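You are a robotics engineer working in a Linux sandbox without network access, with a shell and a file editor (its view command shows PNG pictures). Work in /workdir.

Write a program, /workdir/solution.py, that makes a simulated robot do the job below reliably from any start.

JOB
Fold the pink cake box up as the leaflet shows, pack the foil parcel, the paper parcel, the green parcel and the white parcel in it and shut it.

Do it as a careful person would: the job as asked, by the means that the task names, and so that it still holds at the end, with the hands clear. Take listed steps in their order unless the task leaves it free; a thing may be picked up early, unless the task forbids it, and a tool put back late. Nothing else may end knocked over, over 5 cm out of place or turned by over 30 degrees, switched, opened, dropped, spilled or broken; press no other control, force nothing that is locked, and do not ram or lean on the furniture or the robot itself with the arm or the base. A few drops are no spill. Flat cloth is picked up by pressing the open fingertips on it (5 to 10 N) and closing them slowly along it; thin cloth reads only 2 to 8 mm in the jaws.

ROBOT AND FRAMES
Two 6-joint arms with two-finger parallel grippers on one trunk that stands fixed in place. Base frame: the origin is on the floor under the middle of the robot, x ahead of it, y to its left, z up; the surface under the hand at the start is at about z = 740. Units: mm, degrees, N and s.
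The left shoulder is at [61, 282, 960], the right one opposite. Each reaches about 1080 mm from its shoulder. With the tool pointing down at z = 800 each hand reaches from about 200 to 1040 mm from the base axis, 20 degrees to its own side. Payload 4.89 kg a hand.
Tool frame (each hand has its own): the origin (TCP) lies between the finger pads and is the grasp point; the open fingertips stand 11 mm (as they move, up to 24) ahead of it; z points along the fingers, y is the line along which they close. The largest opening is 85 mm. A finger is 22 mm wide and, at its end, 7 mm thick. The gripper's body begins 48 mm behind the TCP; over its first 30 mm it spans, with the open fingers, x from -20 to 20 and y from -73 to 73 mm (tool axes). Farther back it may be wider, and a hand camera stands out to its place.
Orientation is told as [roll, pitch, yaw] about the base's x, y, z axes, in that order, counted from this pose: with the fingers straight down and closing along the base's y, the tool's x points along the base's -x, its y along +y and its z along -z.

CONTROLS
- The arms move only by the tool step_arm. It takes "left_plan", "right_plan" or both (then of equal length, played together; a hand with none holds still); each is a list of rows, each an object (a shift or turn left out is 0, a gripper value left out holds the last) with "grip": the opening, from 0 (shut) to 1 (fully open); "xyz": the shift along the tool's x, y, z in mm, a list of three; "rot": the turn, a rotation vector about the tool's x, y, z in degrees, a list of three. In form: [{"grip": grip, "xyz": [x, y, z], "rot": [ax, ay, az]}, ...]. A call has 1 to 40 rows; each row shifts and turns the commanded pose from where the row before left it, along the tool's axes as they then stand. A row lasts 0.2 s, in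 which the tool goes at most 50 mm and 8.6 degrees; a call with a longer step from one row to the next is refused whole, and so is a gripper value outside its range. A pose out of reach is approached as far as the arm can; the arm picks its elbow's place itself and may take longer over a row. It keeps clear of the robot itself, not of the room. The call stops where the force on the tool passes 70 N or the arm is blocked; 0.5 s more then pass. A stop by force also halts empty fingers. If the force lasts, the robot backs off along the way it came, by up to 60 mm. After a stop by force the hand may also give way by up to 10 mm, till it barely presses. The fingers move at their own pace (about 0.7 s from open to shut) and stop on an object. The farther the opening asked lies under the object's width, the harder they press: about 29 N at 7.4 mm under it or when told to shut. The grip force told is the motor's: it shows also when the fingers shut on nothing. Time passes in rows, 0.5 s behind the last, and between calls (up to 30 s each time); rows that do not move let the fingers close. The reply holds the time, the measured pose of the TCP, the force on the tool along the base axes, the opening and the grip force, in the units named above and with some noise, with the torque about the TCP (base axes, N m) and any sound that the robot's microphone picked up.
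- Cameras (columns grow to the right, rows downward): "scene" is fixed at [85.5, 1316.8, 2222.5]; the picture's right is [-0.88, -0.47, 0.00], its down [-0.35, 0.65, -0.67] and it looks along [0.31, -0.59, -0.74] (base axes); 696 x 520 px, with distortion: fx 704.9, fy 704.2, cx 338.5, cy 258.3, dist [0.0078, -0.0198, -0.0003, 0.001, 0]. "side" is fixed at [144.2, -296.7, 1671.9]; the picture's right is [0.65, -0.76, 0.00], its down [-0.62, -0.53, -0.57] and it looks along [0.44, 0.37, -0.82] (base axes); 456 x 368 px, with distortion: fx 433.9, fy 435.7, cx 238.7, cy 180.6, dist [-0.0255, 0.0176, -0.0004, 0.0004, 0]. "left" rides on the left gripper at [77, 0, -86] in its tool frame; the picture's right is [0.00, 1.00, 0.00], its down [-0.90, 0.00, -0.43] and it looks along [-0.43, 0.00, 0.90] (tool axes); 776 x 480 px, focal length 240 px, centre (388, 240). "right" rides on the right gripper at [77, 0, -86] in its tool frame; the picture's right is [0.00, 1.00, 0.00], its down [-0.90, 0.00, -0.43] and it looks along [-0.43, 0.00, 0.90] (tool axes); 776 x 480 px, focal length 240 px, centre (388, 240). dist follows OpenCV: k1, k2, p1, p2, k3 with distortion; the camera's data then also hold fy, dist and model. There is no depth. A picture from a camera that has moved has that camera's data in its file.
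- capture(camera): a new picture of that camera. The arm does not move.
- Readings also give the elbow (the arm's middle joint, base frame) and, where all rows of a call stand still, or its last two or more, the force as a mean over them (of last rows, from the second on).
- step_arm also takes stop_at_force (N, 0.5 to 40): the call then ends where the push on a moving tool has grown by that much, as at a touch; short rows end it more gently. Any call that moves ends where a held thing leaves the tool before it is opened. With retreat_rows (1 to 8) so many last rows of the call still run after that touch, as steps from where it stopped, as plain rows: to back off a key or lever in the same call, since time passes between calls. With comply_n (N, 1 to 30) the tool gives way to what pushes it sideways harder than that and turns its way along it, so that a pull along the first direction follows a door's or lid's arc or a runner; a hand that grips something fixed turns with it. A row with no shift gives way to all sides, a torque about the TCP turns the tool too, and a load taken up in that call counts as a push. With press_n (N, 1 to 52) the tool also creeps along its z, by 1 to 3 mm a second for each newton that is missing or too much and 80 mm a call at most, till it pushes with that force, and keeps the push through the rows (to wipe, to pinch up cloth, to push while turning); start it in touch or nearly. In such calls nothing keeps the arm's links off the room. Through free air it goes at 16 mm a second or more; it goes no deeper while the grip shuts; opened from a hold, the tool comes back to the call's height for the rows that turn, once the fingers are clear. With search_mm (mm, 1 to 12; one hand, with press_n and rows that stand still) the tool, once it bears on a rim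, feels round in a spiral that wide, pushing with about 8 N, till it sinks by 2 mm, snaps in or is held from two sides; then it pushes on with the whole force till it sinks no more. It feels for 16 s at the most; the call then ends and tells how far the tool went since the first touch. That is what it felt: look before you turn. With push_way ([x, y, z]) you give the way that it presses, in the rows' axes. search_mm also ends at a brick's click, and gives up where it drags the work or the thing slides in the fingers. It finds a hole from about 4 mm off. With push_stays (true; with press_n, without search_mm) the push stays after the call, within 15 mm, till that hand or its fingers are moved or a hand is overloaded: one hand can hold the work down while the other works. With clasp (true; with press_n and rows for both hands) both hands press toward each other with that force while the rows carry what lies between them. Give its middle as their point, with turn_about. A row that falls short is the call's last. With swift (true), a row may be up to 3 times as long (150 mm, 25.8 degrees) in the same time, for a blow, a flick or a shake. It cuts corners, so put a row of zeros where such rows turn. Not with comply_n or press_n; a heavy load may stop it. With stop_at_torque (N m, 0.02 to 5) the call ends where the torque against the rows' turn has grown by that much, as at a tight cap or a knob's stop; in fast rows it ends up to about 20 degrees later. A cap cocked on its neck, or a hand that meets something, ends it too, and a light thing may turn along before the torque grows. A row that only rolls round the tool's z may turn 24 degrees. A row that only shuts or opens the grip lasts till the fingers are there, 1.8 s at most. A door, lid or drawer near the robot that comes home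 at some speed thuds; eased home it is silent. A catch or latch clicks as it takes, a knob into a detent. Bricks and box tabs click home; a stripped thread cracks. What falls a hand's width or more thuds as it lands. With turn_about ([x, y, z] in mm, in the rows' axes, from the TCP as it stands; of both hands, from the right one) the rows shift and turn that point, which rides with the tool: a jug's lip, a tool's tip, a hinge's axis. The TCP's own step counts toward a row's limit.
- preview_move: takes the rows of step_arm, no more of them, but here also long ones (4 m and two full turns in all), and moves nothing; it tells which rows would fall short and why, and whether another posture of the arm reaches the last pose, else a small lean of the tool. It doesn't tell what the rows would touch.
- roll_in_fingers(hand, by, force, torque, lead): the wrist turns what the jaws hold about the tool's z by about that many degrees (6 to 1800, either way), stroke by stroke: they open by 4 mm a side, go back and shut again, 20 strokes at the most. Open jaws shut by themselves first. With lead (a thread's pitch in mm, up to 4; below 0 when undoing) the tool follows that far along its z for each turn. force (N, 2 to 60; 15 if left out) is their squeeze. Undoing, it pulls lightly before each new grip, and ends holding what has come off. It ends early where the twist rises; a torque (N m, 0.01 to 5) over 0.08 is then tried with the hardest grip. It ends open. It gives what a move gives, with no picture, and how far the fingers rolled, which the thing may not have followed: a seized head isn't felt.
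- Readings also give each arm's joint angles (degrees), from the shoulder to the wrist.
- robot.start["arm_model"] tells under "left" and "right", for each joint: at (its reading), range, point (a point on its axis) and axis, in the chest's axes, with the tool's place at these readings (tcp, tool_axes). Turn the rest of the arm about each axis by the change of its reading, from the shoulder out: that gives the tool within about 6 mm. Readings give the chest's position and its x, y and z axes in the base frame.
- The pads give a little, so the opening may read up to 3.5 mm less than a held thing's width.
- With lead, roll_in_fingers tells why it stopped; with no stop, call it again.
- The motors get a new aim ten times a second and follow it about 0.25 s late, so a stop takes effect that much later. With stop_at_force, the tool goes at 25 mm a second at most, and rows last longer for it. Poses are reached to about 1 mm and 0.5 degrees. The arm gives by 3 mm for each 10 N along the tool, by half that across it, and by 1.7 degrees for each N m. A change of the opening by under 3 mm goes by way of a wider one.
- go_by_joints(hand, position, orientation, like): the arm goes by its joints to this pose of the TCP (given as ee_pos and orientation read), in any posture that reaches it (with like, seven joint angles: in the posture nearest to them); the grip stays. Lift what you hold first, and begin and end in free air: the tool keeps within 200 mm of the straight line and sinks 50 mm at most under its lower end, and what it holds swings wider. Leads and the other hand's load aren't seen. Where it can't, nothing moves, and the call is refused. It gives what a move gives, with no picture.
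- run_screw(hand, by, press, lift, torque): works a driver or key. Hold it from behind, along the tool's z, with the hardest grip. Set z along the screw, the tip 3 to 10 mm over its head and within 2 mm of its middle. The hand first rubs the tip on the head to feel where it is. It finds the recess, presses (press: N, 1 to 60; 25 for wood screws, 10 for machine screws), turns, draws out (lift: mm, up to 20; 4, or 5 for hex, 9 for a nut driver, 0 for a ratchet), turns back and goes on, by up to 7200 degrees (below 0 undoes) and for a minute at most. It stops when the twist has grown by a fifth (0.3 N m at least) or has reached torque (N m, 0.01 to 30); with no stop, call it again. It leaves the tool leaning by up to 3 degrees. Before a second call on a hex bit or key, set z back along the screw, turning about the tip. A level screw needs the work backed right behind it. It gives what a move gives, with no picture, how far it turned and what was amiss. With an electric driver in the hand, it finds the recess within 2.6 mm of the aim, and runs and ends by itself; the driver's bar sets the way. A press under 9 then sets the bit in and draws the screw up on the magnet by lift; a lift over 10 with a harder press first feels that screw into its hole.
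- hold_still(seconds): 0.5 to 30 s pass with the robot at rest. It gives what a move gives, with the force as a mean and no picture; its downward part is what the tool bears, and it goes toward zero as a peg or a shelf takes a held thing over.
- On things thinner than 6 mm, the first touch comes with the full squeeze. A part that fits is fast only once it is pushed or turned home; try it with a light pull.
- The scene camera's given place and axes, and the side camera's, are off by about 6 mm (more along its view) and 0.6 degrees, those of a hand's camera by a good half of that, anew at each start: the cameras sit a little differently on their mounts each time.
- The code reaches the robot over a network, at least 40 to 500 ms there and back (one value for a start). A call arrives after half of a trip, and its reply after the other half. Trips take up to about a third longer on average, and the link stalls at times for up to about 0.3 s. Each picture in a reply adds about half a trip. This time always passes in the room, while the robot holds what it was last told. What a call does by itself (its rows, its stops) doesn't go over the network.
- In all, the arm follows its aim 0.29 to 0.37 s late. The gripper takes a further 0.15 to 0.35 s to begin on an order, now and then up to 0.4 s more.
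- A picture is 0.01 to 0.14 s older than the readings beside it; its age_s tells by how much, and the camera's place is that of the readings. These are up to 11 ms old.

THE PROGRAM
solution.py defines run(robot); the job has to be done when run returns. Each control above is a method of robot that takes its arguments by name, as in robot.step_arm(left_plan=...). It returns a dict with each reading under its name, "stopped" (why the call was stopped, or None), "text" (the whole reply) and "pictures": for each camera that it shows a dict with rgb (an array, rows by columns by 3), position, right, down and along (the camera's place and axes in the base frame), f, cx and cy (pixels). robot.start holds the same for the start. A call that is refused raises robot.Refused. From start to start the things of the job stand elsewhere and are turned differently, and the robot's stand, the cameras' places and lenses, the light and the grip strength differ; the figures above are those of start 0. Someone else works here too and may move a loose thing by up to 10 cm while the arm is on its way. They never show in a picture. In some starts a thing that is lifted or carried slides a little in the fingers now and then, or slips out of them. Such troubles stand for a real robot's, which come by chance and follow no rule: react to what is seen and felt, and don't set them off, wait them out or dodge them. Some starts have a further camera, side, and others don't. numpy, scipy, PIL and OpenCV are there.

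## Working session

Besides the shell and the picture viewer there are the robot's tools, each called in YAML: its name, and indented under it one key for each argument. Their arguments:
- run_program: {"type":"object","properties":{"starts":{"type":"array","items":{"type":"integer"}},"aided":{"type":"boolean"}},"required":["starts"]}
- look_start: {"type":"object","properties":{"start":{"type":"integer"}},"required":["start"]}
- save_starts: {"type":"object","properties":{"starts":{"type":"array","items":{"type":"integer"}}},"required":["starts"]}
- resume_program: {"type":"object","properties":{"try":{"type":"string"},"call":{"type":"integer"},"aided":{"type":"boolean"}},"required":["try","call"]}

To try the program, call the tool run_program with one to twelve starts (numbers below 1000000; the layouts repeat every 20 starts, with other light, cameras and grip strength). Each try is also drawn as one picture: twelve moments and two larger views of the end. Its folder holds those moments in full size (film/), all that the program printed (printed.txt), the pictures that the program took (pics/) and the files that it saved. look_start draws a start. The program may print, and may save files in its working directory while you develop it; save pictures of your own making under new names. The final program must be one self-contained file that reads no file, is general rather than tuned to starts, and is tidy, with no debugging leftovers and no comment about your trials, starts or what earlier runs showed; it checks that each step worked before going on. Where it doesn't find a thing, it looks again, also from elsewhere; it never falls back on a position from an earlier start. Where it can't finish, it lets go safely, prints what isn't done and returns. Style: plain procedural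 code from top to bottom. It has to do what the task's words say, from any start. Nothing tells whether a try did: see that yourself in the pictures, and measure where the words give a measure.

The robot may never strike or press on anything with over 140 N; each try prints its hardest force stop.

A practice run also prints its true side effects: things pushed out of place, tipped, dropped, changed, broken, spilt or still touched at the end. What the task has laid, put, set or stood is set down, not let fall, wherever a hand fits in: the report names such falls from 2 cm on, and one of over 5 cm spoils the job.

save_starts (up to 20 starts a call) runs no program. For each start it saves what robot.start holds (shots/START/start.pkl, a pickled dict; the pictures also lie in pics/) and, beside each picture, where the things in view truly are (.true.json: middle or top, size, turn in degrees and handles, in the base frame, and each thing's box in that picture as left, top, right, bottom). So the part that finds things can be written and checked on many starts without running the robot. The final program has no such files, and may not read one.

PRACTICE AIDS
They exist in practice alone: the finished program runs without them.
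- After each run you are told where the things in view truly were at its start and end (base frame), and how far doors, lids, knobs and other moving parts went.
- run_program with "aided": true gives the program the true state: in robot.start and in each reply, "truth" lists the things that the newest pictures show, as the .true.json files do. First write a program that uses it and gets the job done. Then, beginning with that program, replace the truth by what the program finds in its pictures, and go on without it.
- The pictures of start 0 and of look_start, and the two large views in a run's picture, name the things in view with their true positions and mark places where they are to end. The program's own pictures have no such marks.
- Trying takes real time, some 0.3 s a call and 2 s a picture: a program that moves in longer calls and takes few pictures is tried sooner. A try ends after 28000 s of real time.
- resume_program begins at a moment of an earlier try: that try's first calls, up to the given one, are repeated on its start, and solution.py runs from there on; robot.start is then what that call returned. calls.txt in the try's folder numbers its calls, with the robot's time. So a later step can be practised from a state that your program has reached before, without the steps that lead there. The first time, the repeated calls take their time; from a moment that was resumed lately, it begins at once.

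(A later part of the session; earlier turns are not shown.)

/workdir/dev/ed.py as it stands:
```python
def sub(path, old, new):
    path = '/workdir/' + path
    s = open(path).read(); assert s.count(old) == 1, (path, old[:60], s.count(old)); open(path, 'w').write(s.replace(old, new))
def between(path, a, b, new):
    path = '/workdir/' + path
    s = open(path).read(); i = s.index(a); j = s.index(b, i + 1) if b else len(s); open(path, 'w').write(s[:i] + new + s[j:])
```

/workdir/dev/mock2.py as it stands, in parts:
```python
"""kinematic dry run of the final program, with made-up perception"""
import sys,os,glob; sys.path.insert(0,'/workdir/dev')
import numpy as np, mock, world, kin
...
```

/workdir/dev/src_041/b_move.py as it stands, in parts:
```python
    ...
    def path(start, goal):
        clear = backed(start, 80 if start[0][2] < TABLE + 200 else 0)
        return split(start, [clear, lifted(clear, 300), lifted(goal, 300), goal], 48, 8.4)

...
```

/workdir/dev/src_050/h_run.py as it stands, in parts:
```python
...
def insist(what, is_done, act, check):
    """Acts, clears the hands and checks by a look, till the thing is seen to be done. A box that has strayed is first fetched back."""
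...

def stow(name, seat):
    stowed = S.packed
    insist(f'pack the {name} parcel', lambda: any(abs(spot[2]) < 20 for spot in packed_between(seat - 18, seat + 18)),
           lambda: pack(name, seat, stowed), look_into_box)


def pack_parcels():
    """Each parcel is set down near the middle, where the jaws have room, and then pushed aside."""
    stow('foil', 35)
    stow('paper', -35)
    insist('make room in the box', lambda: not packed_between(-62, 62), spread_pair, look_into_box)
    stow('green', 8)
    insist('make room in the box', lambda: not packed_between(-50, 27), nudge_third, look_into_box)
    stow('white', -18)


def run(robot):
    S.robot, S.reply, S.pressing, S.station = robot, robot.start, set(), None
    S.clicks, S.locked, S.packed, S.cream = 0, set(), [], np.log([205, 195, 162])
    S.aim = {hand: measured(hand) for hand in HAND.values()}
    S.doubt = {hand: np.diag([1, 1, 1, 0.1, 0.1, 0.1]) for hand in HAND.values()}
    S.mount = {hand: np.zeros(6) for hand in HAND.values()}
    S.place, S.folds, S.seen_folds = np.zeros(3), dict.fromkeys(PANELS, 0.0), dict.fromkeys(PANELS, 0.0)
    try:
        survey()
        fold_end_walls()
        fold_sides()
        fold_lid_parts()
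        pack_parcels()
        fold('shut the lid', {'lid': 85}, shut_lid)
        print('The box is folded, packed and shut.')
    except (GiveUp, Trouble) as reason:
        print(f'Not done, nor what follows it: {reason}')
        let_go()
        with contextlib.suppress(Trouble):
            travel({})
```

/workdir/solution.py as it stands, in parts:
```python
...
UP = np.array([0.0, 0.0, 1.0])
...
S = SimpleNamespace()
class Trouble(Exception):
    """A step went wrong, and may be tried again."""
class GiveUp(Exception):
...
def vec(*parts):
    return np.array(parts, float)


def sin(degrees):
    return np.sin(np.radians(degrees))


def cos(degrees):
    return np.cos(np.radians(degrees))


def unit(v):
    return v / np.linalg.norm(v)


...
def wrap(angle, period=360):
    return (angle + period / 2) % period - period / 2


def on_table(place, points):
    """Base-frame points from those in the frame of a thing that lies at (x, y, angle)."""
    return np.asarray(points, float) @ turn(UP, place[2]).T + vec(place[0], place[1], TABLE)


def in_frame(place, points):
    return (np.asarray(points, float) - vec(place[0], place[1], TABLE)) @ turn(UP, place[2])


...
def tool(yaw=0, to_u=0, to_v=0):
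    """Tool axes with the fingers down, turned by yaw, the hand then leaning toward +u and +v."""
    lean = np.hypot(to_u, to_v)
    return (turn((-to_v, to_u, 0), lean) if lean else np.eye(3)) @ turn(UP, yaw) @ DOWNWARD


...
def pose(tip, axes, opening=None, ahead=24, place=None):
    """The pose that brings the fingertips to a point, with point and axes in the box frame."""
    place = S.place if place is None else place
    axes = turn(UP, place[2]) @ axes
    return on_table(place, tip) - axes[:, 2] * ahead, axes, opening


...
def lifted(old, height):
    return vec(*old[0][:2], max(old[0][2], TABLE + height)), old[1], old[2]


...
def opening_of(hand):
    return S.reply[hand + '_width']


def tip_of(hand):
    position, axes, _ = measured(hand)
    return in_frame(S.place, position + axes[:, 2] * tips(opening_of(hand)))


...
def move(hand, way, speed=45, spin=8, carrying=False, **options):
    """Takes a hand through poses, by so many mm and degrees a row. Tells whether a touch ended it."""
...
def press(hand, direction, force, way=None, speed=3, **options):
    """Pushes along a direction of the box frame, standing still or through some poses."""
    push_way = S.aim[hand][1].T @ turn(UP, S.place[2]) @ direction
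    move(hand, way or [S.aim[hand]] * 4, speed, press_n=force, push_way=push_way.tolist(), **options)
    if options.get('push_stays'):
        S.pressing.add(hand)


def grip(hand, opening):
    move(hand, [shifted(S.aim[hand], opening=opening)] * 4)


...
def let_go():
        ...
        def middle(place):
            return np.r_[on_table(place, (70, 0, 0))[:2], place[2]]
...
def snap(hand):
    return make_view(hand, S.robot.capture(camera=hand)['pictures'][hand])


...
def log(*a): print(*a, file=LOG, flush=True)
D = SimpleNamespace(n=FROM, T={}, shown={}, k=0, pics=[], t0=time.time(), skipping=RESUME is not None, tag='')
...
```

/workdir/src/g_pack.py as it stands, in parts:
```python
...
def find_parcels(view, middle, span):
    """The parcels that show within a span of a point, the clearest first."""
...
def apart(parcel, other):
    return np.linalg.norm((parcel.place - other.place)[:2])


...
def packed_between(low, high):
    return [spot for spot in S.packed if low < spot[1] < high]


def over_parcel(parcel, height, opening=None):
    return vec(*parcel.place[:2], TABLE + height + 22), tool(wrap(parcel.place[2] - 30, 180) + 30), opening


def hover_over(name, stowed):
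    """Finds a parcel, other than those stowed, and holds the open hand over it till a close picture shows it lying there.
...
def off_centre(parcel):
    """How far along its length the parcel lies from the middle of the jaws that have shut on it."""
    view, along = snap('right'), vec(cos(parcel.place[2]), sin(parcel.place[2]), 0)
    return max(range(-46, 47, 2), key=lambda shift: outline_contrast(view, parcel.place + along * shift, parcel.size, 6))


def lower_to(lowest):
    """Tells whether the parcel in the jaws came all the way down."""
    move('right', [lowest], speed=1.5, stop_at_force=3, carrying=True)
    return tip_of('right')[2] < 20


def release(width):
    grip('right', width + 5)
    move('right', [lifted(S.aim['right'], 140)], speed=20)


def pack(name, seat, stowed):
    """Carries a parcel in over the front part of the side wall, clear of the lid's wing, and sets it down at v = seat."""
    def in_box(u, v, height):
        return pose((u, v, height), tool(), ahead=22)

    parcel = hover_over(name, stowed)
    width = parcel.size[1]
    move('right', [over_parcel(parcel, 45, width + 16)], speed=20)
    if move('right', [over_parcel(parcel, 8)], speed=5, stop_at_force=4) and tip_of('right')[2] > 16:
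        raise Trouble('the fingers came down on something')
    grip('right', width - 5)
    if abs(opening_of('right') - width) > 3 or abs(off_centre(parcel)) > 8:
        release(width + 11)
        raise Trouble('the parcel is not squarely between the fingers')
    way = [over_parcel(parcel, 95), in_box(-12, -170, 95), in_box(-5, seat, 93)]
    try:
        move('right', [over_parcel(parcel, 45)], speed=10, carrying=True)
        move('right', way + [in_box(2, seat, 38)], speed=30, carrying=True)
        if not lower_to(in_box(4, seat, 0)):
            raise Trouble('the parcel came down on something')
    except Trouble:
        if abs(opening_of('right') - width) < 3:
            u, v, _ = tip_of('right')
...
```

```bash
cd /workdir; for r in runs/04[45]_* runs/050_*; do awk -v r=$r '/pack the foil/{p=1} p&&/SLIP/{print r, prev; print "     ", $0} {prev=$0}' $r/log.txt; done | cut -c1-170; echo; grep -A48 "^#.*pack the paper" runs/050_start61/log.txt | cut -c1-170 | head -40
```

```text
runs/044_start21 482 l[-48   0  58] F[ 3 -1  6] w80.8 FLAP=89 f[ -7 -23  13]0 g[-8 36 12]1 LID=91 p[ -7 -78  13]-1 w[-9 70 12]1 box[454 149 741  12]
      484 l[-50   0  59] F[-1 -1  3] w79.6 SLIP 
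runs/044_start24 362 r[ 108 -444    7] F[0 0 0] w33.8 
      363 r[ 108 -444   45] F[ 0  0 -1] w30.0 SLIP 
runs/044_start25 450 l[-48   0  56] F[3 1 8] w80.5 FLAP=28 f[ 8 72 12]1 FW=86 g[ 9 35 12]1 p[ 10 -77  12]-1 w[ 11 -21  12]0 box[471 154 741  11]
      452 l[-49   0  59] F[1 1 3] w80.0 SLIP 
runs/044_start25 471 l[-47  -1  58] F[3 1 6] w81.2 FLAP=26 f[ 6 72 12]1 g[ 6 35 12]1 p[  6 -78  12]-1 w[  7 -22  12]-0 box[475 153 741  10]
      473 l[-49  -1  61] F[-1  1  3] w79.8 SLIP 
runs/044_start25 491 l[-48  -1  57] F[2 0 7] w81.3 f[ 0 73 12]1 g[ 0 36 12]2 p[  4 -77  12]-0 w[  3 -21  12]1 box[474 152 741  10]
      493 l[-49   0  60] F[-1  2  2] w79.6 SLIP 
runs/044_start25 511 l[-48  -1  57] F[ 2  0 10] w80.5 FLAP=50 f[-8 73 12]1 FW=90 g[-9 37 12]1 LID=87 p[ -5 -76  12]0 w[ -5 -21  12]1 box[465 149 741   9]
      513 l[-49   0  63] F[1 0 4] w80.2 SLIP FLAP=35
runs/044_start26 435 l[-30   2 100] F[-1  0  1] w50.6 FLAP=107 LID=60 box[478 152 741  10]
      436 l[-31   1  95] F[-2  0  1] w44.3 SLIP FLAP=113 LID=65 p[  4 -79  12]-0 w[  5 -22  12]1
runs/044_start33 472 l[-49   1  56] F[3 0 6] w80.7 FLAP=89 f[-14  76  12]1 g[-10  41  12]1 LID=91 p[ -9 -75  12]-1 w[-10 -18  12]0 box[450 154 741  12]
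      474 l[-50   1  59] F[0 1 2] w80.2 SLIP 
runs/044_start35 483 l[-48  -1  58] F[2 0 6] w82.5 FLAP=89 f[-13  75  12]2 g[-8 40 12]2 LID=91 p[-11 -75  12]-0 w[ -8 -19  12]1 box[482 155 741  11]
      485 l[-50  -1  61] F[-1 -1  2] w79.9 SLIP 
runs/044_start39 457 l[-28   0 100] F[ 0 -1  2] w49.1 FLAP=112 LID=60 box[471 159 741  11]
      458 l[-31   0  91] F[1 0 1] w47.3 SLIP LID=66
runs/045_start24 455 l[-31   0 107] F[0 0 1] w60.2 FLAP=107 LID=52
      456 l[-28   0 100] F[0 0 2] w49.8 SLIP FLAP=119 LID=57
runs/045_start24 457 l[-28   0 100] F[ 2 -1  0] w48.1 
      458 l[-31   0  92] F[-1  0  1] w49.5 SLIP LID=63
runs/045_start33 392 r[  12 -355   45] F[0 0 0] w36.1 p[  13 -355   52]71
      393 r[   1 -271   97] F[0 0 0] w44.9 SLIP p[  14 -339   14]62
runs/045_start52 438 l[-29  -1 100] F[-1  1  1] w50.5 FLAP=113 LID=59
      439 l[-30  -1  93] F[1 0 1] w47.6 SLIP FLAP=121 LID=63
runs/045_start54 471 l[-48  -2  56] F[1 2 8] w80.9 FLAP=89 f[-7 75 12]1 g[-3 39 12]1 LID=91 p[ -6 -73  12]-1 w[ -3 -19  12]1 box[453 153 741  12]
      473 l[-49  -1  58] F[0 1 4] w79.7 SLIP 
runs/045_start58 354 r[ -37 -328   46] F[0 0 1] w35.0 
      355 r[ -37 -329   46] F[ 0  0 -1] w29.1 SLIP 
runs/050_start1037 463 l[-29   1 101] F[1 1 0] w51.1 FLAP=110 f[ 0 79 12]2 g[ 2 43 12]2 LID=58 p[  4 -68  12]-0 w[  4 -15  12]1 box[466 173 741  12]
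      464 l[-30   0  92] F[-1  0  1] w47.3 SLIP FLAP=114 LID=65
runs/050_start23 457 l[-29   0 100] F[-2  2  1] w50.0 FLAP=107 f[ 8 76 12]2 g[ 8 39 12]1 LID=60 w[  9 -18  12]-0 box[469 153 741  10]
      458 l[-31   0  91] F[-1  0  1] w47.4 SLIP FLAP=111 LID=66
runs/050_start61 353 r[ 162 -313   46] F[ 0  0 -1] w36.0 p[ 162 -313   51]83
      354 r[  97 -260   94] F[ 2 -1  0] w30.5 SLIP p[ 144 -302   14]74
runs/050_start66 444 l[-28  -1 100] F[-1  0  2] w50.9 FLAP=115 LID=58
      445 l[-31  -1  91] F[0 0 1] w46.8 SLIP FLAP=118 LID=65 box[471 159 741  11]
runs/050_start70 411 r[  92 -192    9] F[0 1 0] w33.9 
      413 r[  93 -192   45] F[0 0 0] w30.3 SLIP 
runs/050_start70 465 l[-49   0  57] F[ 2 -1  6] w81.4 FLAP=89 f[-9 73 12]2 g[-9 38 12]2 LID=91 p[ -9 -75  12]-1 w[ -8 -20  12]1 box[454 147 741  13]
      467 l[-50   0  59] F[1 0 2] w80.1 SLIP 
runs/050_start71 468 l[-48   0  58] F[2 0 7] w81.4 FLAP=89 f[-19  74  12]4 g[-16  39  12]4 LID=91 p[-12 -74  12]-1 w[-12 -20  12]1 box[451 152 741  13]
      470 l[-50   1  61] F[-1  2  2] w79.2 SLIP 
runs/050_start73 496 l[-48  -1  58] F[3 0 5] w81.4 FLAP=89 f[-11  71  12]1 g[-9 36 12]2 LID=91 p[ -9 -76  12]-2 w[ -9 -21  12]0 box[453 150 741  11]
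      498 l[-49   0  59] F[0 1 3] w80.6 SLIP 
runs/050_start75 487 l[-31   0 107] F[-1  0  2] w60.1 FLAP=101 f[-4 74 12]2 g[ 2 37 12]2 LID=56 p[ -2 -77  12]-1 w[  0 -22  12]0 box[482 155 741  12]
      488 l[-29   0 100] F[-1  1  1] w50.3 SLIP FLAP=108 f[ 4 75 12]2 g[ 9 37 12]2 LID=60 p[  5 -78  12]-1 w[  7 -22  12]0 box[488 156 741  12]

#20 call 344 t1309 s1242 pack the paper parcel 1mm0.2 1mm0.1
  act
346    parcels white:[ 1.1 -1. ]0 c1.00 paper:[ 0.6 -0.4]0 c0.99 green:[ 1.7 -0.5]-0 c0.99
347 r[ 164 -314  121] F[-1  0  0] 
348    parcels paper:[-0.2 -0.1]0 c1.00 green:[ 2.4 -1.9]0 c0.88 foil:[  95.7 -322.7]-88 c0.73
349 r[ 162 -313   48] F[ 0  0 -1] w51.4 
350 r[ 163 -313   11] F[-1  1  0] w51.4 
351 r[ 163 -313    9] F[0 0 0] w36.0 
353 r[ 162 -313   46] F[ 0  0 -1] w36.0 p[ 162 -313   51]83
354 r[  97 -260   94] F[ 2 -1  0] w30.5 SLIP p[ 144 -302   14]74
PRINT While trying to pack the paper parcel: the right hand was stopped: stopped in row 8 (right hand): the held thing left the tool; the commanded pose is now the measur
355 r[  97 -260  175] F[0 0 0] w30.5 
360 == look [467.1 154.   11.1] err[ 1.1 -2.2  0.2] LID=-30/-31 RWT=90/84 RIW=90/96 RW=92/88 share0.96 cpu1.0 
362    parcels foil:[ 0.8 -0.1]1 c0.90
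  act
364    parcels white:[ 0.9 -0.7]-0 c1.00 paper:[2.1 0.9]-1 c0.99 green:[ 3.6 -0.1]-1 c0.99
365 r[ 146 -302  121] F[0 0 0] 
366    parcels paper:[ 0.3 -0.4]0 c1.00 green:[ 1.8 -2.6]2 c0.94 white:[ 2.1 -2.5]0 c0.88
367 r[ 144 -302   48] F[0 0 0] w51.2 
368 r[ 144 -302   25] F[0 0 1] w51.2 TOUCH 
PRINT While trying to pack the paper parcel: the fingers came down on something
369 r[ 144 -302  106] F[1 0 1] w51.2 
374 == look [467.1 153.9  11.1] err[ 1.  -2.2  0.2] LID=-31/-31 RWT=90/84 RIW=90/96 RW=92/88 share0.97 cpu0.9 
376    parcels foil:[-0.  -0.3]0 c0.89
  act
378    parcels white:[ 0.9 -0.7]-0 c1.00 paper:[1.2 0.3]1 c0.99 green:[3.9 0.7]-2 c0.98
379 r[ 147 -302  121] F[0 0 0] 
380    parcels paper:[ 0.1 -0.1]0 c1.00 green:[ 1.5 -1.9]1 c0.94 white:[ 1.9 -2.1]-0 c0.88
381 r[ 145 -302   47] F[0 0 0] w51.3 
382 r[ 145 -302   25] F[0 0 1] w51.3 TOUCH 
PRINT While trying to pack the paper parcel: the fingers came down on something
383 r[ 145 -302  105] F[0 0 0] w51.3 
388 == look [467.3 154.1  11. ] err[ 1.2 -2.1  0.1] LID=-30/-31 RWT=90/84 RIW=90/96 RW=92/88 share0.96 cpu0.9 
390    parcels foil:[0.8 0.1]-0 c0.89
  act
392    parcels white:[ 1.  -0.9]0 c1.00 paper:[2.2 0.4]-1 c0.99 green:[ 3.7 -0.8]-4 c0.98
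393 r[ 147 -302  121] F[ 1  0 -1] 
394    parcels paper:[ 0.1 -0.4]0 c1.00 green:[ 1.6 -2. ]1 c0.94 white:[ 1.9 -2.4]0 c0.87
395 r[ 144 -303   47] F[0 0 0] w51.3 
396 r[ 145 -303   25] F[0 0 1] w51.3 TOUCH 
```

```bash
cd /workdir; grep -B14 -A22 "passed its limit" runs/050_start79/log.txt | cut -c1-150 | head -60; for r in 23 73; do grep -B7 -A14 "PRINT While" runs/050_start$r/log.txt | cut -c1-150; done
```

```text
55 r[ 214 -158   23] F[  3 -12   5] RW=23
56 r[ 214 -140   45] F[ 0 -8  7] RW=53
57 r[ 209 -193   38] F[0 0 0] RW=23
58 r[ 210 -194  116] F[0 0 1] 
59 l[198   6  67] F[0 0 1] 
64 == look [480.5 262.2 -20.2] err[-0.8  0.7 -0.1] RW=24/23 share0.81 cpu1.2 
#6 call 64 t302 s205 fold the back wall 0mm0.1 2mm0.2
  act
65 l[-14  -1  13] F[1 0 2] 
66 l[-35   1  13] F[-1  0  0] FW=86
67 l[-36   1   6] F[1 0 2] TOUCH FW=83
68 l[-36   1   4] F[-2 -3 26] 
69 r[ 215 -146   75] F[0 0 0] 
70 r[ 212 -125   35] F[ 0 -1 -1] 
71 r[ 209 -110   24] F[-1  1  1] w1.9 g36 stopped in row 4 (left hand): the force on the tool passed its limit at 70 N (the readings are from after th
PRINT While trying to fold the back wall: the right hand was stopped: stopped in row 4 (left hand): the force on the tool passed its limit at 70 N (th
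72 r[ 209 -111   24] F[ 0 -1  0] w28.0 RW=44
73 r[ 223 -149   93] F[0 0 0] w28.0 RW=28
74 l[-58  29  76] F[ 0 -1  0] 
79 == look [480.7 263.3 -19.9] err[-1.3  0.8 -0. ] BW=-1/-0 LID=2/-0 RW=30/28 share0.83 cpu1.0 
  act
80 l[-11   1  15] F[0 0 1] 
81 l[-34   0  13] F[0 0 0] 
82 l[-35  -1   6] F[0 0 2] TOUCH 
83 l[-35  -1   4] F[-5 -1 26] 
84 r[ 221 -145   76] F[ 0  1 -1] 
85 r[ 212 -124   37] F[ 0 -1  0] 
86 r[ 211 -110   25] F[ 0 -2  1] w1.9 g36 RW=60
87 r[ 142 -109  128] F[ 2 -1 -4] w1.9 g36 BW=50 box[483 263 742 -19]
89 r[ 188 -112   87] F[0 0 0] w44.8 BW=25 RW=38
90 r[ 177 -140  137] F[ 1  0 -1] w44.8 BW=20 RW=33
91 r[ 212 -189   23] F[1 0 0] 
92 r[211 -82  16] F[ 0 -1 -1] RW=44
93 r[ 67 -49  54] F[ 2 -1  0] BW=99 RW=33
94 r[ 24 -50  30] F[11 -5 12] BW=151 LID=-47 RBE=-26
96 r[124 -58  39] F[0 0 0] BW=86 LID=-26 RBE=-30
97 r[ 136 -214   59] F[-1  1  0] 
98 r[ 167 -265  113] F[0 0 0] LBE=-30
#20 call 340 t1235 s1111 pack the paper parcel 1mm0.3 2mm0.1
  act
342    parcels white:[-0.3  0.3]-0 c1.00 paper:[0.9 1.7]0 c1.00 green:[0.2 0.3]0 c0.99 unknown:at[ 639.7 -406.4   65. ] c0.65 unknown:at[ 478.6 -390.4
343 r[ 151 -260  120] F[-1  0  1] 
344    parcels paper:[-0.1  1.3]0 c0.99 white:[-0.8  0.5]0 c0.89 green:[-0.1  0.2]0 c0.87
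345 r[ 151 -261   48] F[-1  1  1] w51.4 p[ 177 -257   14]-21
346 r[ 152 -262   26] F[0 0 0] w51.4 TOUCH p[ 181 -257   14]-21
PRINT While trying to pack the paper parcel: the fingers came down on something
347 r[ 151 -262  106] F[-1  0  0] w51.4 
352 == look [466.6 150.3  10.2] err[ 0.7 -2.1  0.3] LID=-32/-32 LWT=90/84 RW=94/88 share0.97 cpu1.1 
354    parcels foil:[-0.3  1.1]-0 c0.80
  act
356    parcels white:[0.1 0.3]-0 c1.00 paper:[0.3 2. ]-0 c0.99 green:[0.8 0.5]0 c0.99 unknown:at[ 639.5 -406.2   66.2] c0.65 unknown:at[ 478.6 -389.9 
357 r[ 182 -252  120] F[0 0 0] 
358    parcels paper:[-0.7  1.1]0 c0.99 green:[-0.1  0.4]-0 c0.79
359 r[ 182 -254   47] F[1 0 0] w51.2 
360 r[ 182 -255   11] F[0 0 1] w51.2 
361 r[ 181 -255    9] F[-1  1  0] w36.1 
363 r[ 181 -255   46] F[ 0  0 -1] w36.1 p[ 182 -256   52]-21
364 r[  2 -34  40] F[1 0 0] w36.1 p[  2 -34  46]-0
365 r[  5 -34   7] F[ 0 -1  1] w36.1 TOUCH p[  5 -35  12]-0
366 r[  5 -34   7] F[1 0 0] w39.9 
#24 call 438 t1370 s1354 pack the white parcel 1mm0.0 1mm0.3
  act
440    parcels white:[1.  0.2]-0 c0.99
441 r[ 138 -386  121] F[ 0 -1  0] 
442    parcels white:[-0.4 -1.1]0 c0.93
443 r[ 137 -387   47] F[ 0 -1  0] w51.2 w[  97 -354   14]67
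444 r[ 138 -388   20] F[0 0 2] w51.5 TOUCH 
PRINT While trying to pack the white parcel: the fingers came down on something
445 r[ 137 -387   99] F[ 0 -1  0] w51.4 
450 == look [465.3 153.6  11.6] err[ 0.1 -2.2  0.3] LID=-33/-32 RW=93/87 share0.95 cpu1.0 
452    parcels paper:[0.7 1.8]1 c0.89 foil:[0.4 2.2]-3 c0.87 green:[3.4 1.3]1 c0.77
  act
454    parcels white:[1. 1.]0 c1.00
455 r[  98 -353  121] F[ 0  0 -1] 
456    parcels white:[-0.9  0. ]0 c0.92
457 r[  96 -353   49] F[0 0 0] w51.2 
458 r[  97 -353   11] F[ 0 -1 -1] w51.2 
459 r[  97 -353    9] F[0 0 0] w33.9 
461 r[  97 -353   46] F[0 0 0] w33.9 w[  97 -353   51]67
462 r[  1 -18  39] F[ 1 -1 -2] w33.9 w[  1 -18  44]0
463 r[  4 -18   6] F[ 0 -1  1] w33.9 TOUCH w[  4 -18  12]0
464 r[  4 -18   7] F[0 0 0] w40.3 
```

```bash
cd /workdir; cat > /tmp/e4.py <<'E'
import sys; sys.path.insert(0,'/workdir/dev')
from ed import *
between('src/g_pack.py','def pack(name','    way = [over_parcel(parcel, 95)','''def draw_clear(parcel):
    """A shut finger on the parcel's top drags it to where the jaws have more room."""
    def outside(place, half_size, points):
        return np.max(np.abs(in_frame(place, points)[:, :2]) - half_size, axis=1)

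    def squeeze(shift, outline):
        points = on_table(parcel.place + shift, outline)
        gaps = [outside(other.place, other.size[:2] / 2, points) for other in others] + [abs(outside(S.place, (66, 104), points)) - 14]
        return np.sum(np.maximum(0, 6 - np.min(gaps, axis=0)))

    others = [other for other in find_parcels(snap('right'), parcel.place, 120) if apart(other, parcel) > 8]
    body = [(u, v, 0) for u in range(-44, 45, 11) for v in (-17, 0, 17)]
    jaws = [(u, v, 0) for u in (-11, 0, 11) for v in (-34, -26, 26, 34)]
    shifts = [length * vec(cos(angle), sin(angle), 0) for length in (18, 28, 40) for angle in parcel.place[2] + np.arange(0, 360, 30)]
    shift = min(shifts, key=lambda shift: squeeze(shift / 2, body) + squeeze(shift, body + jaws) + np.linalg.norm(shift) / 4)
    move('right', [over_parcel(parcel, 62, 0)], speed=10)
    if move('right', [over_parcel(parcel, 14)], speed=3, stop_at_force=3):
        press('right', -UP, 6, [(S.aim['right'][0] + shift, S.aim['right'][1], None)])
    move('right', [lifted(S.aim['right'], 140)], speed=20)


def grasp(parcel):
    """Tells whether the jaws have shut on the parcel's middle. If not, they come up again."""
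    width = parcel.size[1]
    move('right', [over_parcel(parcel, 45, width + 16)], speed=20)
    if not move('right', [over_parcel(parcel, 8)], speed=5, stop_at_force=4) or tip_of('right')[2] < 16:
        grip('right', width - 5)
        if abs(opening_of('right') - width) < 3 and abs(off_centre(parcel)) <= 8:
            return True
    release(width + 11)
    return False


def take(name, stowed):
    """Grips a parcel. If that fails though the parcel has not been moved, something is in the fingers' way."""
    missed = None
    for _ in range(6):
        parcel = hover_over(name, stowed)
        if missed and apart(parcel, missed) < 6:
            draw_clear(parcel)
            missed = None
        elif grasp(parcel):
            return parcel
        else:
            missed = parcel
    raise Trouble('the fingers did not get round the parcel')


def pack(name, seat, stowed):
    """Carries a parcel in over the front part of the side wall, clear of the lid's wing, and sets it down at v = seat."""
    def in_box(u, v, height):
        return pose((u, v, height), tool(), ahead=22)

    parcel = take(name, stowed)
    width = parcel.size[1]
''')
sub('src/g_pack.py',"""        raise
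    release(width)
""","""        raise
    release(width)
    S.set_down = name
""")
between('src/h_run.py','def stow(','def pack_parcels','''def stow(name, seat):
    """A parcel that has slipped into the box does not count: it is taken up again and set down."""
    def is_stowed():
        return S.set_down == name and any(abs(spot[2]) < 20 for spot in packed_between(seat - 18, seat + 18))

    stowed = S.packed
    insist(f'pack the {name} parcel', is_stowed, lambda: pack(name, seat, stowed), look_into_box)


''')
sub('src/g_pack.py',"""    parcel = take(name, stowed)
    width""","""    parcel, S.set_down = take(name, stowed), None
    width""")
sub('src/h_run.py',"    S.clicks, S.locked, S.packed, S.cream = 0, set(), [], np.log([205, 195, 162])\n","    S.clicks, S.locked = 0, set()\n    S.packed, S.set_down, S.cream = [], None, np.log([205, 195, 162])\n")
E
python3 /tmp/e4.py; cat > dev/crowd.py <<'E'

def fold_end_walls():
    S.packed=[]; k=int(abs(S.place[0])+abs(S.place[1]))
    def truth(): 
        snap('right'); T=D.pics[-1][2]; return {n[:-7]:t for n,t in T.items() if 'parcel' in n}
    def show(tag):
        T=truth(); log(tag, *[f"{n[0]}{in_frame(home.place,t['centre']).round().astype(int)}{wrap(t['yaw']-home.place[2],180):.0f}/{t.get('tilt')}" for n,t in T.items()], 'tray', D.T['serving tray']['centre'])
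    for trial,(side,along,yaw) in enumerate(CASES[k%2::2]):
        name='paper'
        home=hover_over(name,[]); T=truth()
        way=unit(vec(*T['green']['centre'][:2],0)-vec(*home.place[:2],0)); al=vec(cos(home.place[2]),sin(home.place[2]),0)
        if trial==0: first=home
        try:
            if not grasp(home): home=take(name,[])
            there=SimpleNamespace(place=first.place+way*side+al*along+vec(0,0,yaw),size=home.size)
            move('right',[over_parcel(home,70),over_parcel(there,70)],speed=15); grip('right',60); move('right',[over_parcel(there,130,85)])
            show(f'CASE {side} {along} {yaw} dropped')
            p=take(name,[]); log('TAKEN')
            move('right',[over_parcel(p,70),over_parcel(first,70),over_parcel(first,30)],speed=15); lower_to(over_parcel(first,0)); release(p.size[1]); show('back')
        except Trouble as t:
            log('FAILED',t); let_go(); show('left'); break
    raise SystemExit
CASES=[(18,0,0),(22,8,8),(31,0,0),(62,5,0),(42,0,0),(40,5,35)]
E
./mk; cat dev/crowd.py >> solution.py; python3 -c "import ast;ast.parse(open('/workdir/solution.py').read())"
```

```text
(no output)
```

run_program:
  starts: [61,66,67,71]
  aided: true

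```text
start 61: the program ran to its end; ended at 193 s after 77 calls; force stops 0; side effects: cb paper was dropped, not set down; paper parcel was let fall 6 cm into its place; picture: runs/051_start61/film.png
truly, at the start (base frame, mm): pink cake box middle [466.0, 247.0, 741.0], turned -35.0 degrees; foil parcel middle [748.0, -115.0, 754.0], turned 95.0 degrees; pink cake box inside top [468.0, 251.0, 742.0], turned -35.0 degrees; paper parcel middle [687.0, -122.0, 754.0], turned 94.0 degrees; green parcel middle [625.0, -129.0, 754.0], turned 93.0 degrees; white parcel middle [564.0, -136.0, 754.0], turned 92.0 degrees; pink cake box right lid wing middle [680.0, 337.0, 741.0], turned to 0.0 degrees (shut 90.0, open 0.0); pink cake box right back ear middle [631.0, 249.0, 741.0], turned to 0.0 degrees (shut 90.0, open 0.0); pink cake box lid middle [579.0, 406.0, 741.0], turned to 0.0 degrees (shut 90.0, open 0.0); pink cake box back wall middle [523.0, 327.0, 741.0], turned to -0.0 degrees (shut 90.0, open 0.0); pink cake box right outer wall middle [579.0, 167.0, 741.0], turned to 0.0 degrees (shut 90.0, open 0.0); serving tray middle [656.0, -125.0, 745.0], turned 94.0 degrees; pink cake box tuck flap middle [634.0, 482.0, 741.0], turned to -0.0 degrees (shut 90.0, open 0.0); pink cake box right wall top middle [606.0, 147.0, 741.0], turned to 0.0 degrees (shut 90.0, open 0.0); pink cake box right inner wall middle [634.0, 128.0, 741.0], turned to 0.0 degrees (shut 90.0, open 0.0); pink cake box left lid wing middle [481.0, 479.0, 741.0], turned to 0.0 degrees (shut 90.0, open 0.0)
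truly, at the end (base frame, mm): pink cake box middle [466.0, 247.0, 741.0], turned -35.0 degrees; foil parcel middle [749.0, -114.0, 754.0], turned 95.0 degrees; pink cake box inside top [468.0, 251.0, 742.0], turned -35.0 degrees; paper parcel middle [667.0, -111.0, 754.0], turned 98.0 degrees; green parcel middle [625.0, -129.0, 754.0], turned 93.0 degrees; white parcel middle [564.0, -136.0, 754.0], turned 92.0 degrees; serving tray middle [656.0, -125.0, 745.0], turned 94.0 degrees; pink cake box right inner wall middle [634.0, 128.0, 741.0], turned to 0.0 degrees (shut 90.0, open 0.0); pink cake box right front ear middle [518.0, 91.0, 741.0], turned to -0.0 degrees (shut 90.0, open 0.0); pink cake box right wall top middle [606.0, 147.0, 741.0], turned to 0.0 degrees (shut 90.0, open 0.0); pink cake box right outer wall middle [579.0, 167.0, 741.0], turned to 0.0 degrees (shut 90.0, open 0.0); pink cake box left lid wing middle [481.0, 479.0, 741.0], turned to 0.0 degrees (shut 90.0, open 0.0); pink cake box right back ear middle [631.0, 249.0, 741.0], turned to 0.0 degrees (shut 90.0, open 0.0); blue dish cloth middle [640.0, -498.0, 759.0], its own corners [[735.0, -559.0, 743.0], [688.0, -467.0, 742.0], [603.0, -407.0, 741.0], [598.0, -608.0, 742.0]], 26% lying open; pink cake box left back ear middle [414.0, 403.0, 741.0], turned to 0.0 degrees (shut 90.0, open 0.0); pink cake box front wall middle [409.0, 168.0, 741.0], turned to 0.0 degrees (shut 90.0, open 0.0)
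truly, parts that move: pink cake box right lid wing turns from 90 (shut) to 0 (open) degrees: 0 at the start, 0 to 0 on the way, 0 at the end; pink cake box right back ear turns from 90 (shut) to 0 (open) degrees: 0 at the start, 0 to 0 on the way, 0 at the end; pink cake box lid turns from 90 (shut) to 0 (open) degrees: 0 at the start, 0 to 0 on the way, 0 at the end; pink cake box back wall turns from 90 (shut) to 0 (open) degrees: -0 at the start, -0 to -0 on the way, -0 at the end; pink cake box right outer wall turns from 90 (shut) to 0 (open) degrees: 0 at the start, 0 to 0 on the way, 0 at the end; pink cake box tuck flap turns from 90 (shut) to 0 (open) degrees: -0 at the start, -0 to -0 on the way, -0 at the end; pink cake box right wall top turns from 90 (shut) to 0 (open) degrees: 0 at the start, 0 to 0 on the way, 0 at the end; pink cake box right inner wall turns from 90 (shut) to 0 (open) degrees: 0 at the start, 0 to 0 on the way, 0 at the end

start 66: the program ran to its end; ended at 148 s after 77 calls; force stops 0; side effects: paper parcel was let fall 4 cm into its place; picture: runs/051_start66/film.png
truly, at the start (base frame, mm): pink cake box middle [550.0, 264.0, 741.0], turned -74.0 degrees; foil parcel middle [712.0, -103.0, 754.0], turned 132.0 degrees; pink cake box inside top [554.0, 265.0, 742.0], turned -74.0 degrees; paper parcel middle [668.0, -146.0, 754.0], turned 131.0 degrees; green parcel middle [623.0, -189.0, 754.0], turned 130.0 degrees; white parcel middle [578.0, -232.0, 754.0], turned 129.0 degrees; blue dish cloth middle [740.0, -497.0, 759.0], its own corners [[835.0, -558.0, 743.0], [788.0, -466.0, 742.0], [703.0, -406.0, 741.0], [699.0, -608.0, 742.0]], 26% lying open; serving tray middle [645.0, -167.0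, 745.0], turned 131.0 degrees; pink cake box back wall middle [645.0, 292.0, 741.0], turned to -0.0 degrees (shut 90.0, open 0.0); pink cake box left outer wall middle [512.0, 397.0, 741.0], turned to 0.0 degrees (shut 90.0, open 0.0); pink cake box left back ear middle [606.0, 419.0, 741.0], turned to 0.0 degrees (shut 90.0, open 0.0); red tea towel middle [508.0, -502.0, 758.0], its own corners [[500.0, -603.0, 741.0], [449.0, -489.0, 743.0], [468.0, -403.0, 745.0], [614.0, -494.0, 741.0]], 21% lying open; pink cake box front wall middle [457.0, 237.0, 741.0], turned to 0.0 degrees (shut 90.0, open 0.0); pink cake box left wall top middle [502.0, 430.0, 741.0], turned to 0.0 degrees (shut 90.0, open 0.0); pink cake box lid middle [737.0, 319.0, 741.0], turned to 0.0 degrees (shut 90.0, open 0.0); pink cake box left front ear middle [420.0, 365.0, 741.0], turned to -0.0 degrees (shut 90.0, open 0.0)
truly, at the end (base frame, mm): pink cake box middle [550.0, 264.0, 741.0], turned -74.0 degrees; foil parcel middle [713.0, -103.0, 754.0], turned 132.0 degrees; pink cake box inside top [554.0, 265.0, 742.0], turned -74.0 degrees; paper parcel middle [657.0, -156.0, 754.0], turned 131.0 degrees; green parcel middle [623.0, -189.0, 754.0], turned 130.0 degrees; white parcel middle [579.0, -232.0, 754.0], turned 129.0 degrees; serving tray middle [645.0, -167.0, 745.0], turned 131.0 degrees; pink cake box right inner wall middle [608.0, 66.0, 741.0], turned to 0.0 degrees (shut 90.0, open 0.0); pink cake box right wall top middle [599.0, 99.0, 741.0], turned to 0.0 degrees (shut 90.0, open 0.0); pink cake box right outer wall middle [589.0, 132.0, 741.0], turned to 0.0 degrees (shut 90.0, open 0.0); pink cake box right back ear middle [680.0, 164.0, 741.0], turned to 0.0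 degrees (shut 90.0, open 0.0); pink cake box right front ear middle [495.0, 109.0, 741.0], turned to -0.0 degrees (shut 90.0, open 0.0); blue dish cloth middle [740.0, -497.0, 759.0], its own corners [[835.0, -558.0, 743.0], [788.0, -466.0, 742.0], [703.0, -406.0, 741.0], [699.0, -608.0, 742.0]], 26% lying open; pink cake box left inner wall middle [492.0, 462.0, 741.0], turned to 0.0 degrees (shut 90.0, open 0.0); pink cake box right lid wing middle [774.0, 203.0, 741.0], turned to 0.0 degrees (shut 90.0, open 0.0); pink cake box left wall top middle [502.0, 430.0, 741.0], turned to 0.0 degrees (shut 90.0, open 0.0)
truly, parts that move: pink cake box back wall turns from 90 (shut) to 0 (open) degrees: -0 at the start, -0 to -0 on the way, -0 at the end; pink cake box left outer wall turns from 90 (shut) to 0 (open) degrees: 0 at the start, 0 to 0 on the way, 0 at the end; pink cake box left back ear turns from 90 (shut) to 0 (open) degrees: 0 at the start, 0 to 0 on the way, 0 at the end; pink cake box front wall turns from 90 (shut) to 0 (open) degrees: 0 at the start, 0 to 0 on the way, 0 at the end; pink cake box left wall top turns from 90 (shut) to 0 (open) degrees: 0 at the start, 0 to 0 on the way, 0 at the end; pink cake box lid turns from 90 (shut) to 0 (open) degrees: 0 at the start, 0 to 0 on the way, 0 at the end; pink cake box left front ear turns from 90 (shut) to 0 (open) degrees: -0 at the start, -0 to -0 on the way, -0 at the end; pink cake box left inner wall turns from 90 (shut) to 0 (open) degrees: 0 at the start, 0 to 0 on the way, 0 at the end

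start 67: the program ran to its end; ended at 139 s after 77 calls; force stops 0; side effects: cb paper was dropped, not set down; paper parcel was let fall 6 cm into its place; picture: runs/051_start67/film.png
truly, at the start (base frame, mm): pink cake box middle [567.0, 245.0, 741.0], turned 8.0 degrees; foil parcel middle [554.0, -30.0, 754.0], turned 179.0 degrees; pink cake box inside top [566.0, 249.0, 742.0], turned 8.0 degrees; paper parcel middle [555.0, -92.0, 754.0], turned 178.0 degrees; green parcel middle [556.0, -154.0, 754.0], turned 177.0 degrees; white parcel middle [558.0, -216.0, 754.0], turned 176.0 degrees; serving tray middle [555.0, -123.0, 745.0], turned 178.0 degrees; blue dish cloth middle [640.0, -398.0, 759.0], its own corners [[735.0, -459.0, 743.0], [688.0, -367.0, 742.0], [603.0, -307.0, 741.0], [598.0, -508.0, 742.0]], 26% lying open; pink cake box left outer wall middle [430.0, 225.0, 741.0], turned to 0.0 degrees (shut 90.0, open 0.0); pink cake box left back ear middle [421.0, 321.0, 741.0], turned to 0.0 degrees (shut 90.0, open 0.0); pink cake box back wall middle [552.0, 342.0, 741.0], turned to -0.0 degrees (shut 90.0, open 0.0); pink cake box left wall top middle [396.0, 220.0, 741.0], turned to 0.0 degrees (shut 90.0, open 0.0); pink cake box left front ear middle [449.0, 130.0, 741.0], turned to -0.0 degrees (shut 90.0, open 0.0); pink cake box front wall middle [581.0, 149.0, 741.0], turned to 0.0 degrees (shut 90.0, open 0.0); pink cake box left inner wall middle [363.0, 215.0, 741.0], turned to 0.0 degrees (shut 90.0, open 0.0); pink cake box left lid wing middle [417.0, 423.0, 741.0], turned to 0.0 degrees (shut 90.0, open 0.0)
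truly, at the end (base frame, mm): pink cake box middle [567.0, 245.0, 741.0], turned 8.0 degrees; foil parcel middle [554.0, -30.0, 754.0], turned 179.0 degrees; pink cake box inside top [566.0, 249.0, 742.0], turned 8.0 degrees; paper parcel middle [558.0, -106.0, 754.0], turned 177.0 degrees; green parcel middle [557.0, -154.0, 754.0], turned 178.0 degrees; white parcel middle [558.0, -216.0, 754.0], turned 176.0 degrees; serving tray middle [555.0, -123.0, 745.0], turned 178.0 degrees; pink cake box front wall middle [581.0, 149.0, 741.0], turned to 0.0 degrees (shut 90.0, open 0.0); pink cake box left front ear middle [449.0, 130.0, 741.0], turned to -0.0 degrees (shut 90.0, open 0.0); pink cake box right front ear middle [712.0, 169.0, 741.0], turned to -0.0 degrees (shut 90.0, open 0.0); blue dish cloth middle [640.0, -398.0, 759.0], its own corners [[735.0, -459.0, 743.0], [688.0, -367.0, 742.0], [603.0, -307.0, 741.0], [598.0, -508.0, 742.0]], 26% lying open; pink cake box tuck flap middle [525.0, 531.0, 741.0], turned to -0.0 degrees (shut 90.0, open 0.0); red tea towel middle [408.0, -402.0, 758.0], its own corners [[400.0, -503.0, 741.0], [349.0, -390.0, 743.0], [368.0, -303.0, 745.0], [514.0, -394.0, 741.0]], 21% lying open; pink cake box left outer wall middle [430.0, 225.0, 741.0], turned to 0.0 degrees (shut 90.0, open 0.0); pink cake box left wall top middle [396.0, 220.0, 741.0], turned to 0.0 degrees (shut 90.0, open 0.0); pink cake box left inner wall middle [363.0, 215.0, 741.0], turned to 0.0 degrees (shut 90.0, open 0.0)
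truly, parts that move: pink cake box left outer wall turns from 90 (shut) to 0 (open) degrees: 0 at the start, 0 to 0 on the way, 0 at the end; pink cake box left back ear turns from 90 (shut) to 0 (open) degrees: 0 at the start, 0 to 0 on the way, 0 at the end; pink cake box back wall turns from 90 (shut) to 0 (open) degrees: -0 at the start, -0 to -0 on the way, -0 at the end; pink cake box left wall top turns from 90 (shut) to 0 (open) degrees: 0 at the start, 0 to 0 on the way, 0 at the end; pink cake box left front ear turns from 90 (shut) to 0 (open) degrees: -0 at the start, -0 to -0 on the way, -0 at the end; pink cake box front wall turns from 90 (shut) to 0 (open) degrees: 0 at the start, 0 to 0 on the way, 0 at the end; pink cake box left inner wall turns from 90 (shut) to 0 (open) degrees: 0 at the start, 0 to 0 on the way, 0 at the end; pink cake box left lid wing turns from 90 (shut) to 0 (open) degrees: 0 at the start, 0 to 0 on the way, 0 at the end

start 71: the program ran to its end; ended at 137 s after 77 calls; force stops 0; side effects: cb paper was dropped, not set down; paper parcel was let fall 5 cm into its place; picture: runs/051_start71/film.png
truly, at the start (base frame, mm): pink cake box middle [482.0, 299.0, 741.0], turned -103.0 degrees; foil parcel middle [565.0, -64.0, 754.0], turned 171.0 degrees; pink cake box inside top [486.0, 298.0, 742.0], turned -103.0 degrees; paper parcel middle [557.0, -126.0, 754.0], turned 170.0 degrees; green parcel middle [549.0, -187.0, 754.0], turned 169.0 degrees; white parcel middle [541.0, -249.0, 754.0], turned 168.0 degrees; pink cake box right back ear middle [547.0, 148.0, 741.0], turned to 0.0 degrees (shut 90.0, open 0.0); pink cake box right outer wall middle [452.0, 164.0, 741.0],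 turned to 0.0 degrees (shut 90.0, open 0.0); pink cake box back wall middle [578.0, 277.0, 741.0], turned to -0.0 degrees (shut 90.0, open 0.0); pink cake box right wall top middle [444.0, 130.0, 741.0], turned to 0.0 degrees (shut 90.0, open 0.0); pink cake box right inner wall middle [437.0, 97.0, 741.0], turned to 0.0 degrees (shut 90.0, open 0.0); pink cake box right lid wing middle [648.0, 137.0, 741.0], turned to 0.0 degrees (shut 90.0, open 0.0); pink cake box lid middle [672.0, 256.0, 741.0], turned to 0.0 degrees (shut 90.0, open 0.0); pink cake box right front ear middle [359.0, 190.0, 741.0], turned to -0.0 degrees (shut 90.0, open 0.0); pink cake box front wall middle [386.0, 320.0, 741.0], turned to 0.0 degrees (shut 90.0, open 0.0); pink cake box left back ear middle [605.0, 408.0, 741.0], turned to 0.0 degrees (shut 90.0, open 0.0)
truly, at the end (base frame, mm): pink cake box middle [482.0, 299.0, 741.0], turned -103.0 degrees; foil parcel middle [565.0, -64.0, 754.0], turned 171.0 degrees; pink cake box inside top [486.0, 298.0, 742.0], turned -103.0 degrees; paper parcel middle [543.0, -144.0, 754.0], turned 175.0 degrees; green parcel middle [549.0, -187.0, 754.0], turned 169.0 degrees; white parcel middle [541.0, -248.0, 754.0], turned 168.0 degrees; serving tray middle [552.0, -156.0, 745.0], turned 170.0 degrees; pink cake box right inner wall middle [437.0, 97.0, 741.0], turned to 0.0 degrees (shut 90.0, open 0.0); pink cake box right back ear middle [547.0, 148.0, 741.0], turned to 0.0 degrees (shut 90.0, open 0.0); pink cake box right wall top middle [444.0, 130.0, 741.0], turned to 0.0 degrees (shut 90.0, open 0.0); pink cake box right lid wing middle [648.0, 137.0, 741.0], turned to 0.0 degrees (shut 90.0, open 0.0); pink cake box right outer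 wall middle [452.0, 164.0, 741.0], turned to 0.0 degrees (shut 90.0, open 0.0); red tea towel middle [458.0, -452.0, 758.0], its own corners [[450.0, -553.0, 741.0], [399.0, -440.0, 743.0], [418.0, -353.0, 745.0], [564.0, -444.0, 741.0]], 21% lying open; pink cake box left inner wall middle [527.0, 500.0, 741.0], turned to 0.0 degrees (shut 90.0, open 0.0); blue dish cloth middle [690.0, -448.0, 759.0], its own corners [[785.0, -509.0, 743.0], [738.0, -417.0, 742.0], [653.0, -357.0, 741.0], [648.0, -558.0, 742.0]], 26% lying open; pink cake box left wall top middle [519.0, 467.0, 741.0], turned to 0.0 degrees (shut 90.0, open 0.0)
truly, parts that move: pink cake box right back ear turns from 90 (shut) to 0 (open) degrees: 0 at the start, 0 to 0 on the way, 0 at the end; pink cake box right outer wall turns from 90 (shut) to 0 (open) degrees: 0 at the start, 0 to 0 on the way, 0 at the end; pink cake box back wall turns from 90 (shut) to 0 (open) degrees: -0 at the start, -0 to -0 on the way, -0 at the end; pink cake box right wall top turns from 90 (shut) to 0 (open) degrees: 0 at the start, 0 to 0 on the way, 0 at the end; pink cake box right inner wall turns from 90 (shut) to 0 (open) degrees: 0 at the start, 0 to 0 on the way, 0 at the end; pink cake box right lid wing turns from 90 (shut) to 0 (open) degrees: 0 at the start, 0 to 0 on the way, 0 at the end; pink cake box lid turns from 90 (shut) to 0 (open) degrees: 0 at the start, 0 to 0 on the way, 0 at the end; pink cake box right front ear turns from 90 (shut) to 0 (open) degrees: -0 at the start, -0 to -0 on the way, -0 at the end
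```

```bash
cd /workdir; grep -A26 CASE runs/051_start61/log.txt | cut -c1-170; grep -A16 CASE runs/051_start67/log.txt | cut -c1-170
```

```text
CASE 22 8 8 dropped f[  3 -62  14]1/0 p[12 20 14]4/0 g[-3 62 14]-1/0 w[ -5 123  14]-2/0 tray [656.0, -125.0, 745.0]
26    parcels white:[ 0.9 -0.2]-0 c1.00 green:[ 0.9 -0.2]0 c0.99 paper:[-0.5 -0.2]-2 c0.99 foil:[8.2 1.7]-1 c0.98
27 r[-175 -371  121] F[1 0 0] 
28    parcels paper:[ 0.5 -1. ]-0 c1.00 green:[ 1.7 -2.4]2 c0.90 white:[ 2.4 -0.9]1 c0.89 foil:[ 1.1 -0.2]1 c0.83
29 r[-176 -371   48] F[0 0 0] w50.9 
30 r[-176 -372   25] F[0 0 0] w50.9 TOUCH 
31 r[-176 -372   25] F[0 1 2] w50.9 
32 r[-175 -371  121] F[ 0 -1  0] w50.9 
34    parcels white:[ 0.8 -0.6]0 c1.00 paper:[ 1.3 -0.6]0 c0.99 green:[ 0.5 -0.2]1 c0.98 foil:[7.1 0.5]-0 c0.98
35 r[-175 -372  122] F[0 0 0] 
36    parcels paper:[ 0.2 -0.7]0 c1.00 green:[ 2.6 -2.5]0 c0.92 white:[ 1.7 -1. ]0 c0.90 foil:[-0.4  0.3]1 c0.83
37    parcels paper:[ 0.2 -0.8]0 c1.00 green:[ 1.4 -2.3]2 c0.91 white:[ 1.7 -0.9]0 c0.90 foil:[-0.2  0.1]2 c0.82
38 r[-175 -371   60] F[0 1 0] 
39 r[-176 -371   25] F[0 0 2] TOUCH 
40 r[-163 -384   27] F[-2  2 10] p[-173 -373   19]43
41 r[-163 -384  111] F[0 0 0] p[-175 -370   14]43
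43    parcels white:[ 1.5 -0.4]0 c1.00 paper:[ 1.3 -0.3]1 c0.99 green:[ 1.2 -0.1]0 c0.98 foil:[-2.  -1.2]0 c0.77
44 r[-174 -372  121] F[0 0 0] 
45    parcels paper:[ 0.3 -0.9]0 c1.00 green:[ 1.5 -2.4]2 c0.91 white:[ 2.1 -0.9]1 c0.89 foil:[-0.5 -1.2]1 c0.84
46 r[-176 -370   48] F[-1  0  0] w51.2 
47 r[-176 -371   25] F[0 0 2] w51.2 TOUCH 
48 r[-176 -370   25] F[1 0 0] w51.2 
49 r[-176 -371  121] F[0 0 0] w51.2 
51    parcels white:[ 1.1 -0.4]0 c1.00 paper:[0.8 0.3]1 c0.99 green:[0.8 0.1]0 c0.99 foil:[7.4 0.5]-0 c0.98
52 r[-175 -371  122] F[ 0  0 -1] 
53    parcels paper:[ 0.5 -0.8]0 c1.00 green:[ 1.7 -1.7]3 c0.90 white:[-2.2 -1. ]-1 c0.87 foil:[ 0.9 -0.4]-0 c0.85
54    parcels paper:[ 0.4 -1. ]0 c1.00 green:[ 2.4 -2.2]0 c0.93 white:[ 1.5 -0.9]0 c0.90 foil:[ 3.4 -0.3]-5 c0.85
CASE 22 8 8 dropped f[-3 62 14]1/0 p[  2 -15  14]-1/0 g[  2 -62  14]-0/0 w[   6 -124   14]-2/0 tray [555.0, -123.0, 745.0]
26    parcels white:[ 0.8 -0.6]1 c1.00 green:[ 1.1 -0.2]-1 c1.00 paper:[0.8 0.2]-0 c1.00 foil:[-0.   1.7]0 c0.99 unknown:at[ 621.  -396.2   64.1] c0.67
27 r[-347   60  123] F[-1 -1 -1] 
28    parcels paper:[ 1.  -0.2]-0 c1.00 foil:[1.5 0.5]1 c0.94 green:[ 2.4 -0.1]-1 c0.89 white:[0.8 0.6]0 c0.84
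29 r[-347   60   48] F[0 0 0] w51.2 
30 r[-347   60   25] F[0 0 1] w51.2 TOUCH 
31 r[-347   60   25] F[0 0 0] w51.2 
32 r[-348   61  121] F[0 0 0] w51.2 
34    parcels white:[ 0.5 -0.7]1 c1.00 green:[ 1.3 -0.6]-0 c1.00 paper:[ 0.8 -0.3]0 c1.00 foil:[0.3 1.5]1 c0.99 unknown:at[ 620.8 -394.3   59.2] c0.65
35 r[-346   59  121] F[-1 -1  0] 
36    parcels paper:[0.8 0.1]-0 c1.00 foil:[0.3 0.5]0 c0.93 green:[2.2 0.2]-1 c0.88 white:[2.  0.6]-2 c0.76
37    parcels paper:[1.1 0.1]-0 c1.00 foil:[1.6 0.9]1 c0.95 green:[2.2 0.3]-1 c0.88 white:[2.  0.9]1 c0.82
38 r[-345   60   61] F[-1  0 -1] 
39 r[-346   61   25] F[-1  0  1] TOUCH 
40 r[-329   65   25] F[-2 -1  5] 
41 r[-330   67  112] F[0 0 0] 
43    parcels white:[ 1.  -0.7]1 c1.00 green:[ 1.1 -0.5]-0 c1.00 paper:[ 0.9 -0.2]-0 c1.00 foil:[0.1 1.5]1 c0.99 unknown:at[ 620.6 -396.7   59.1] c0.63
```

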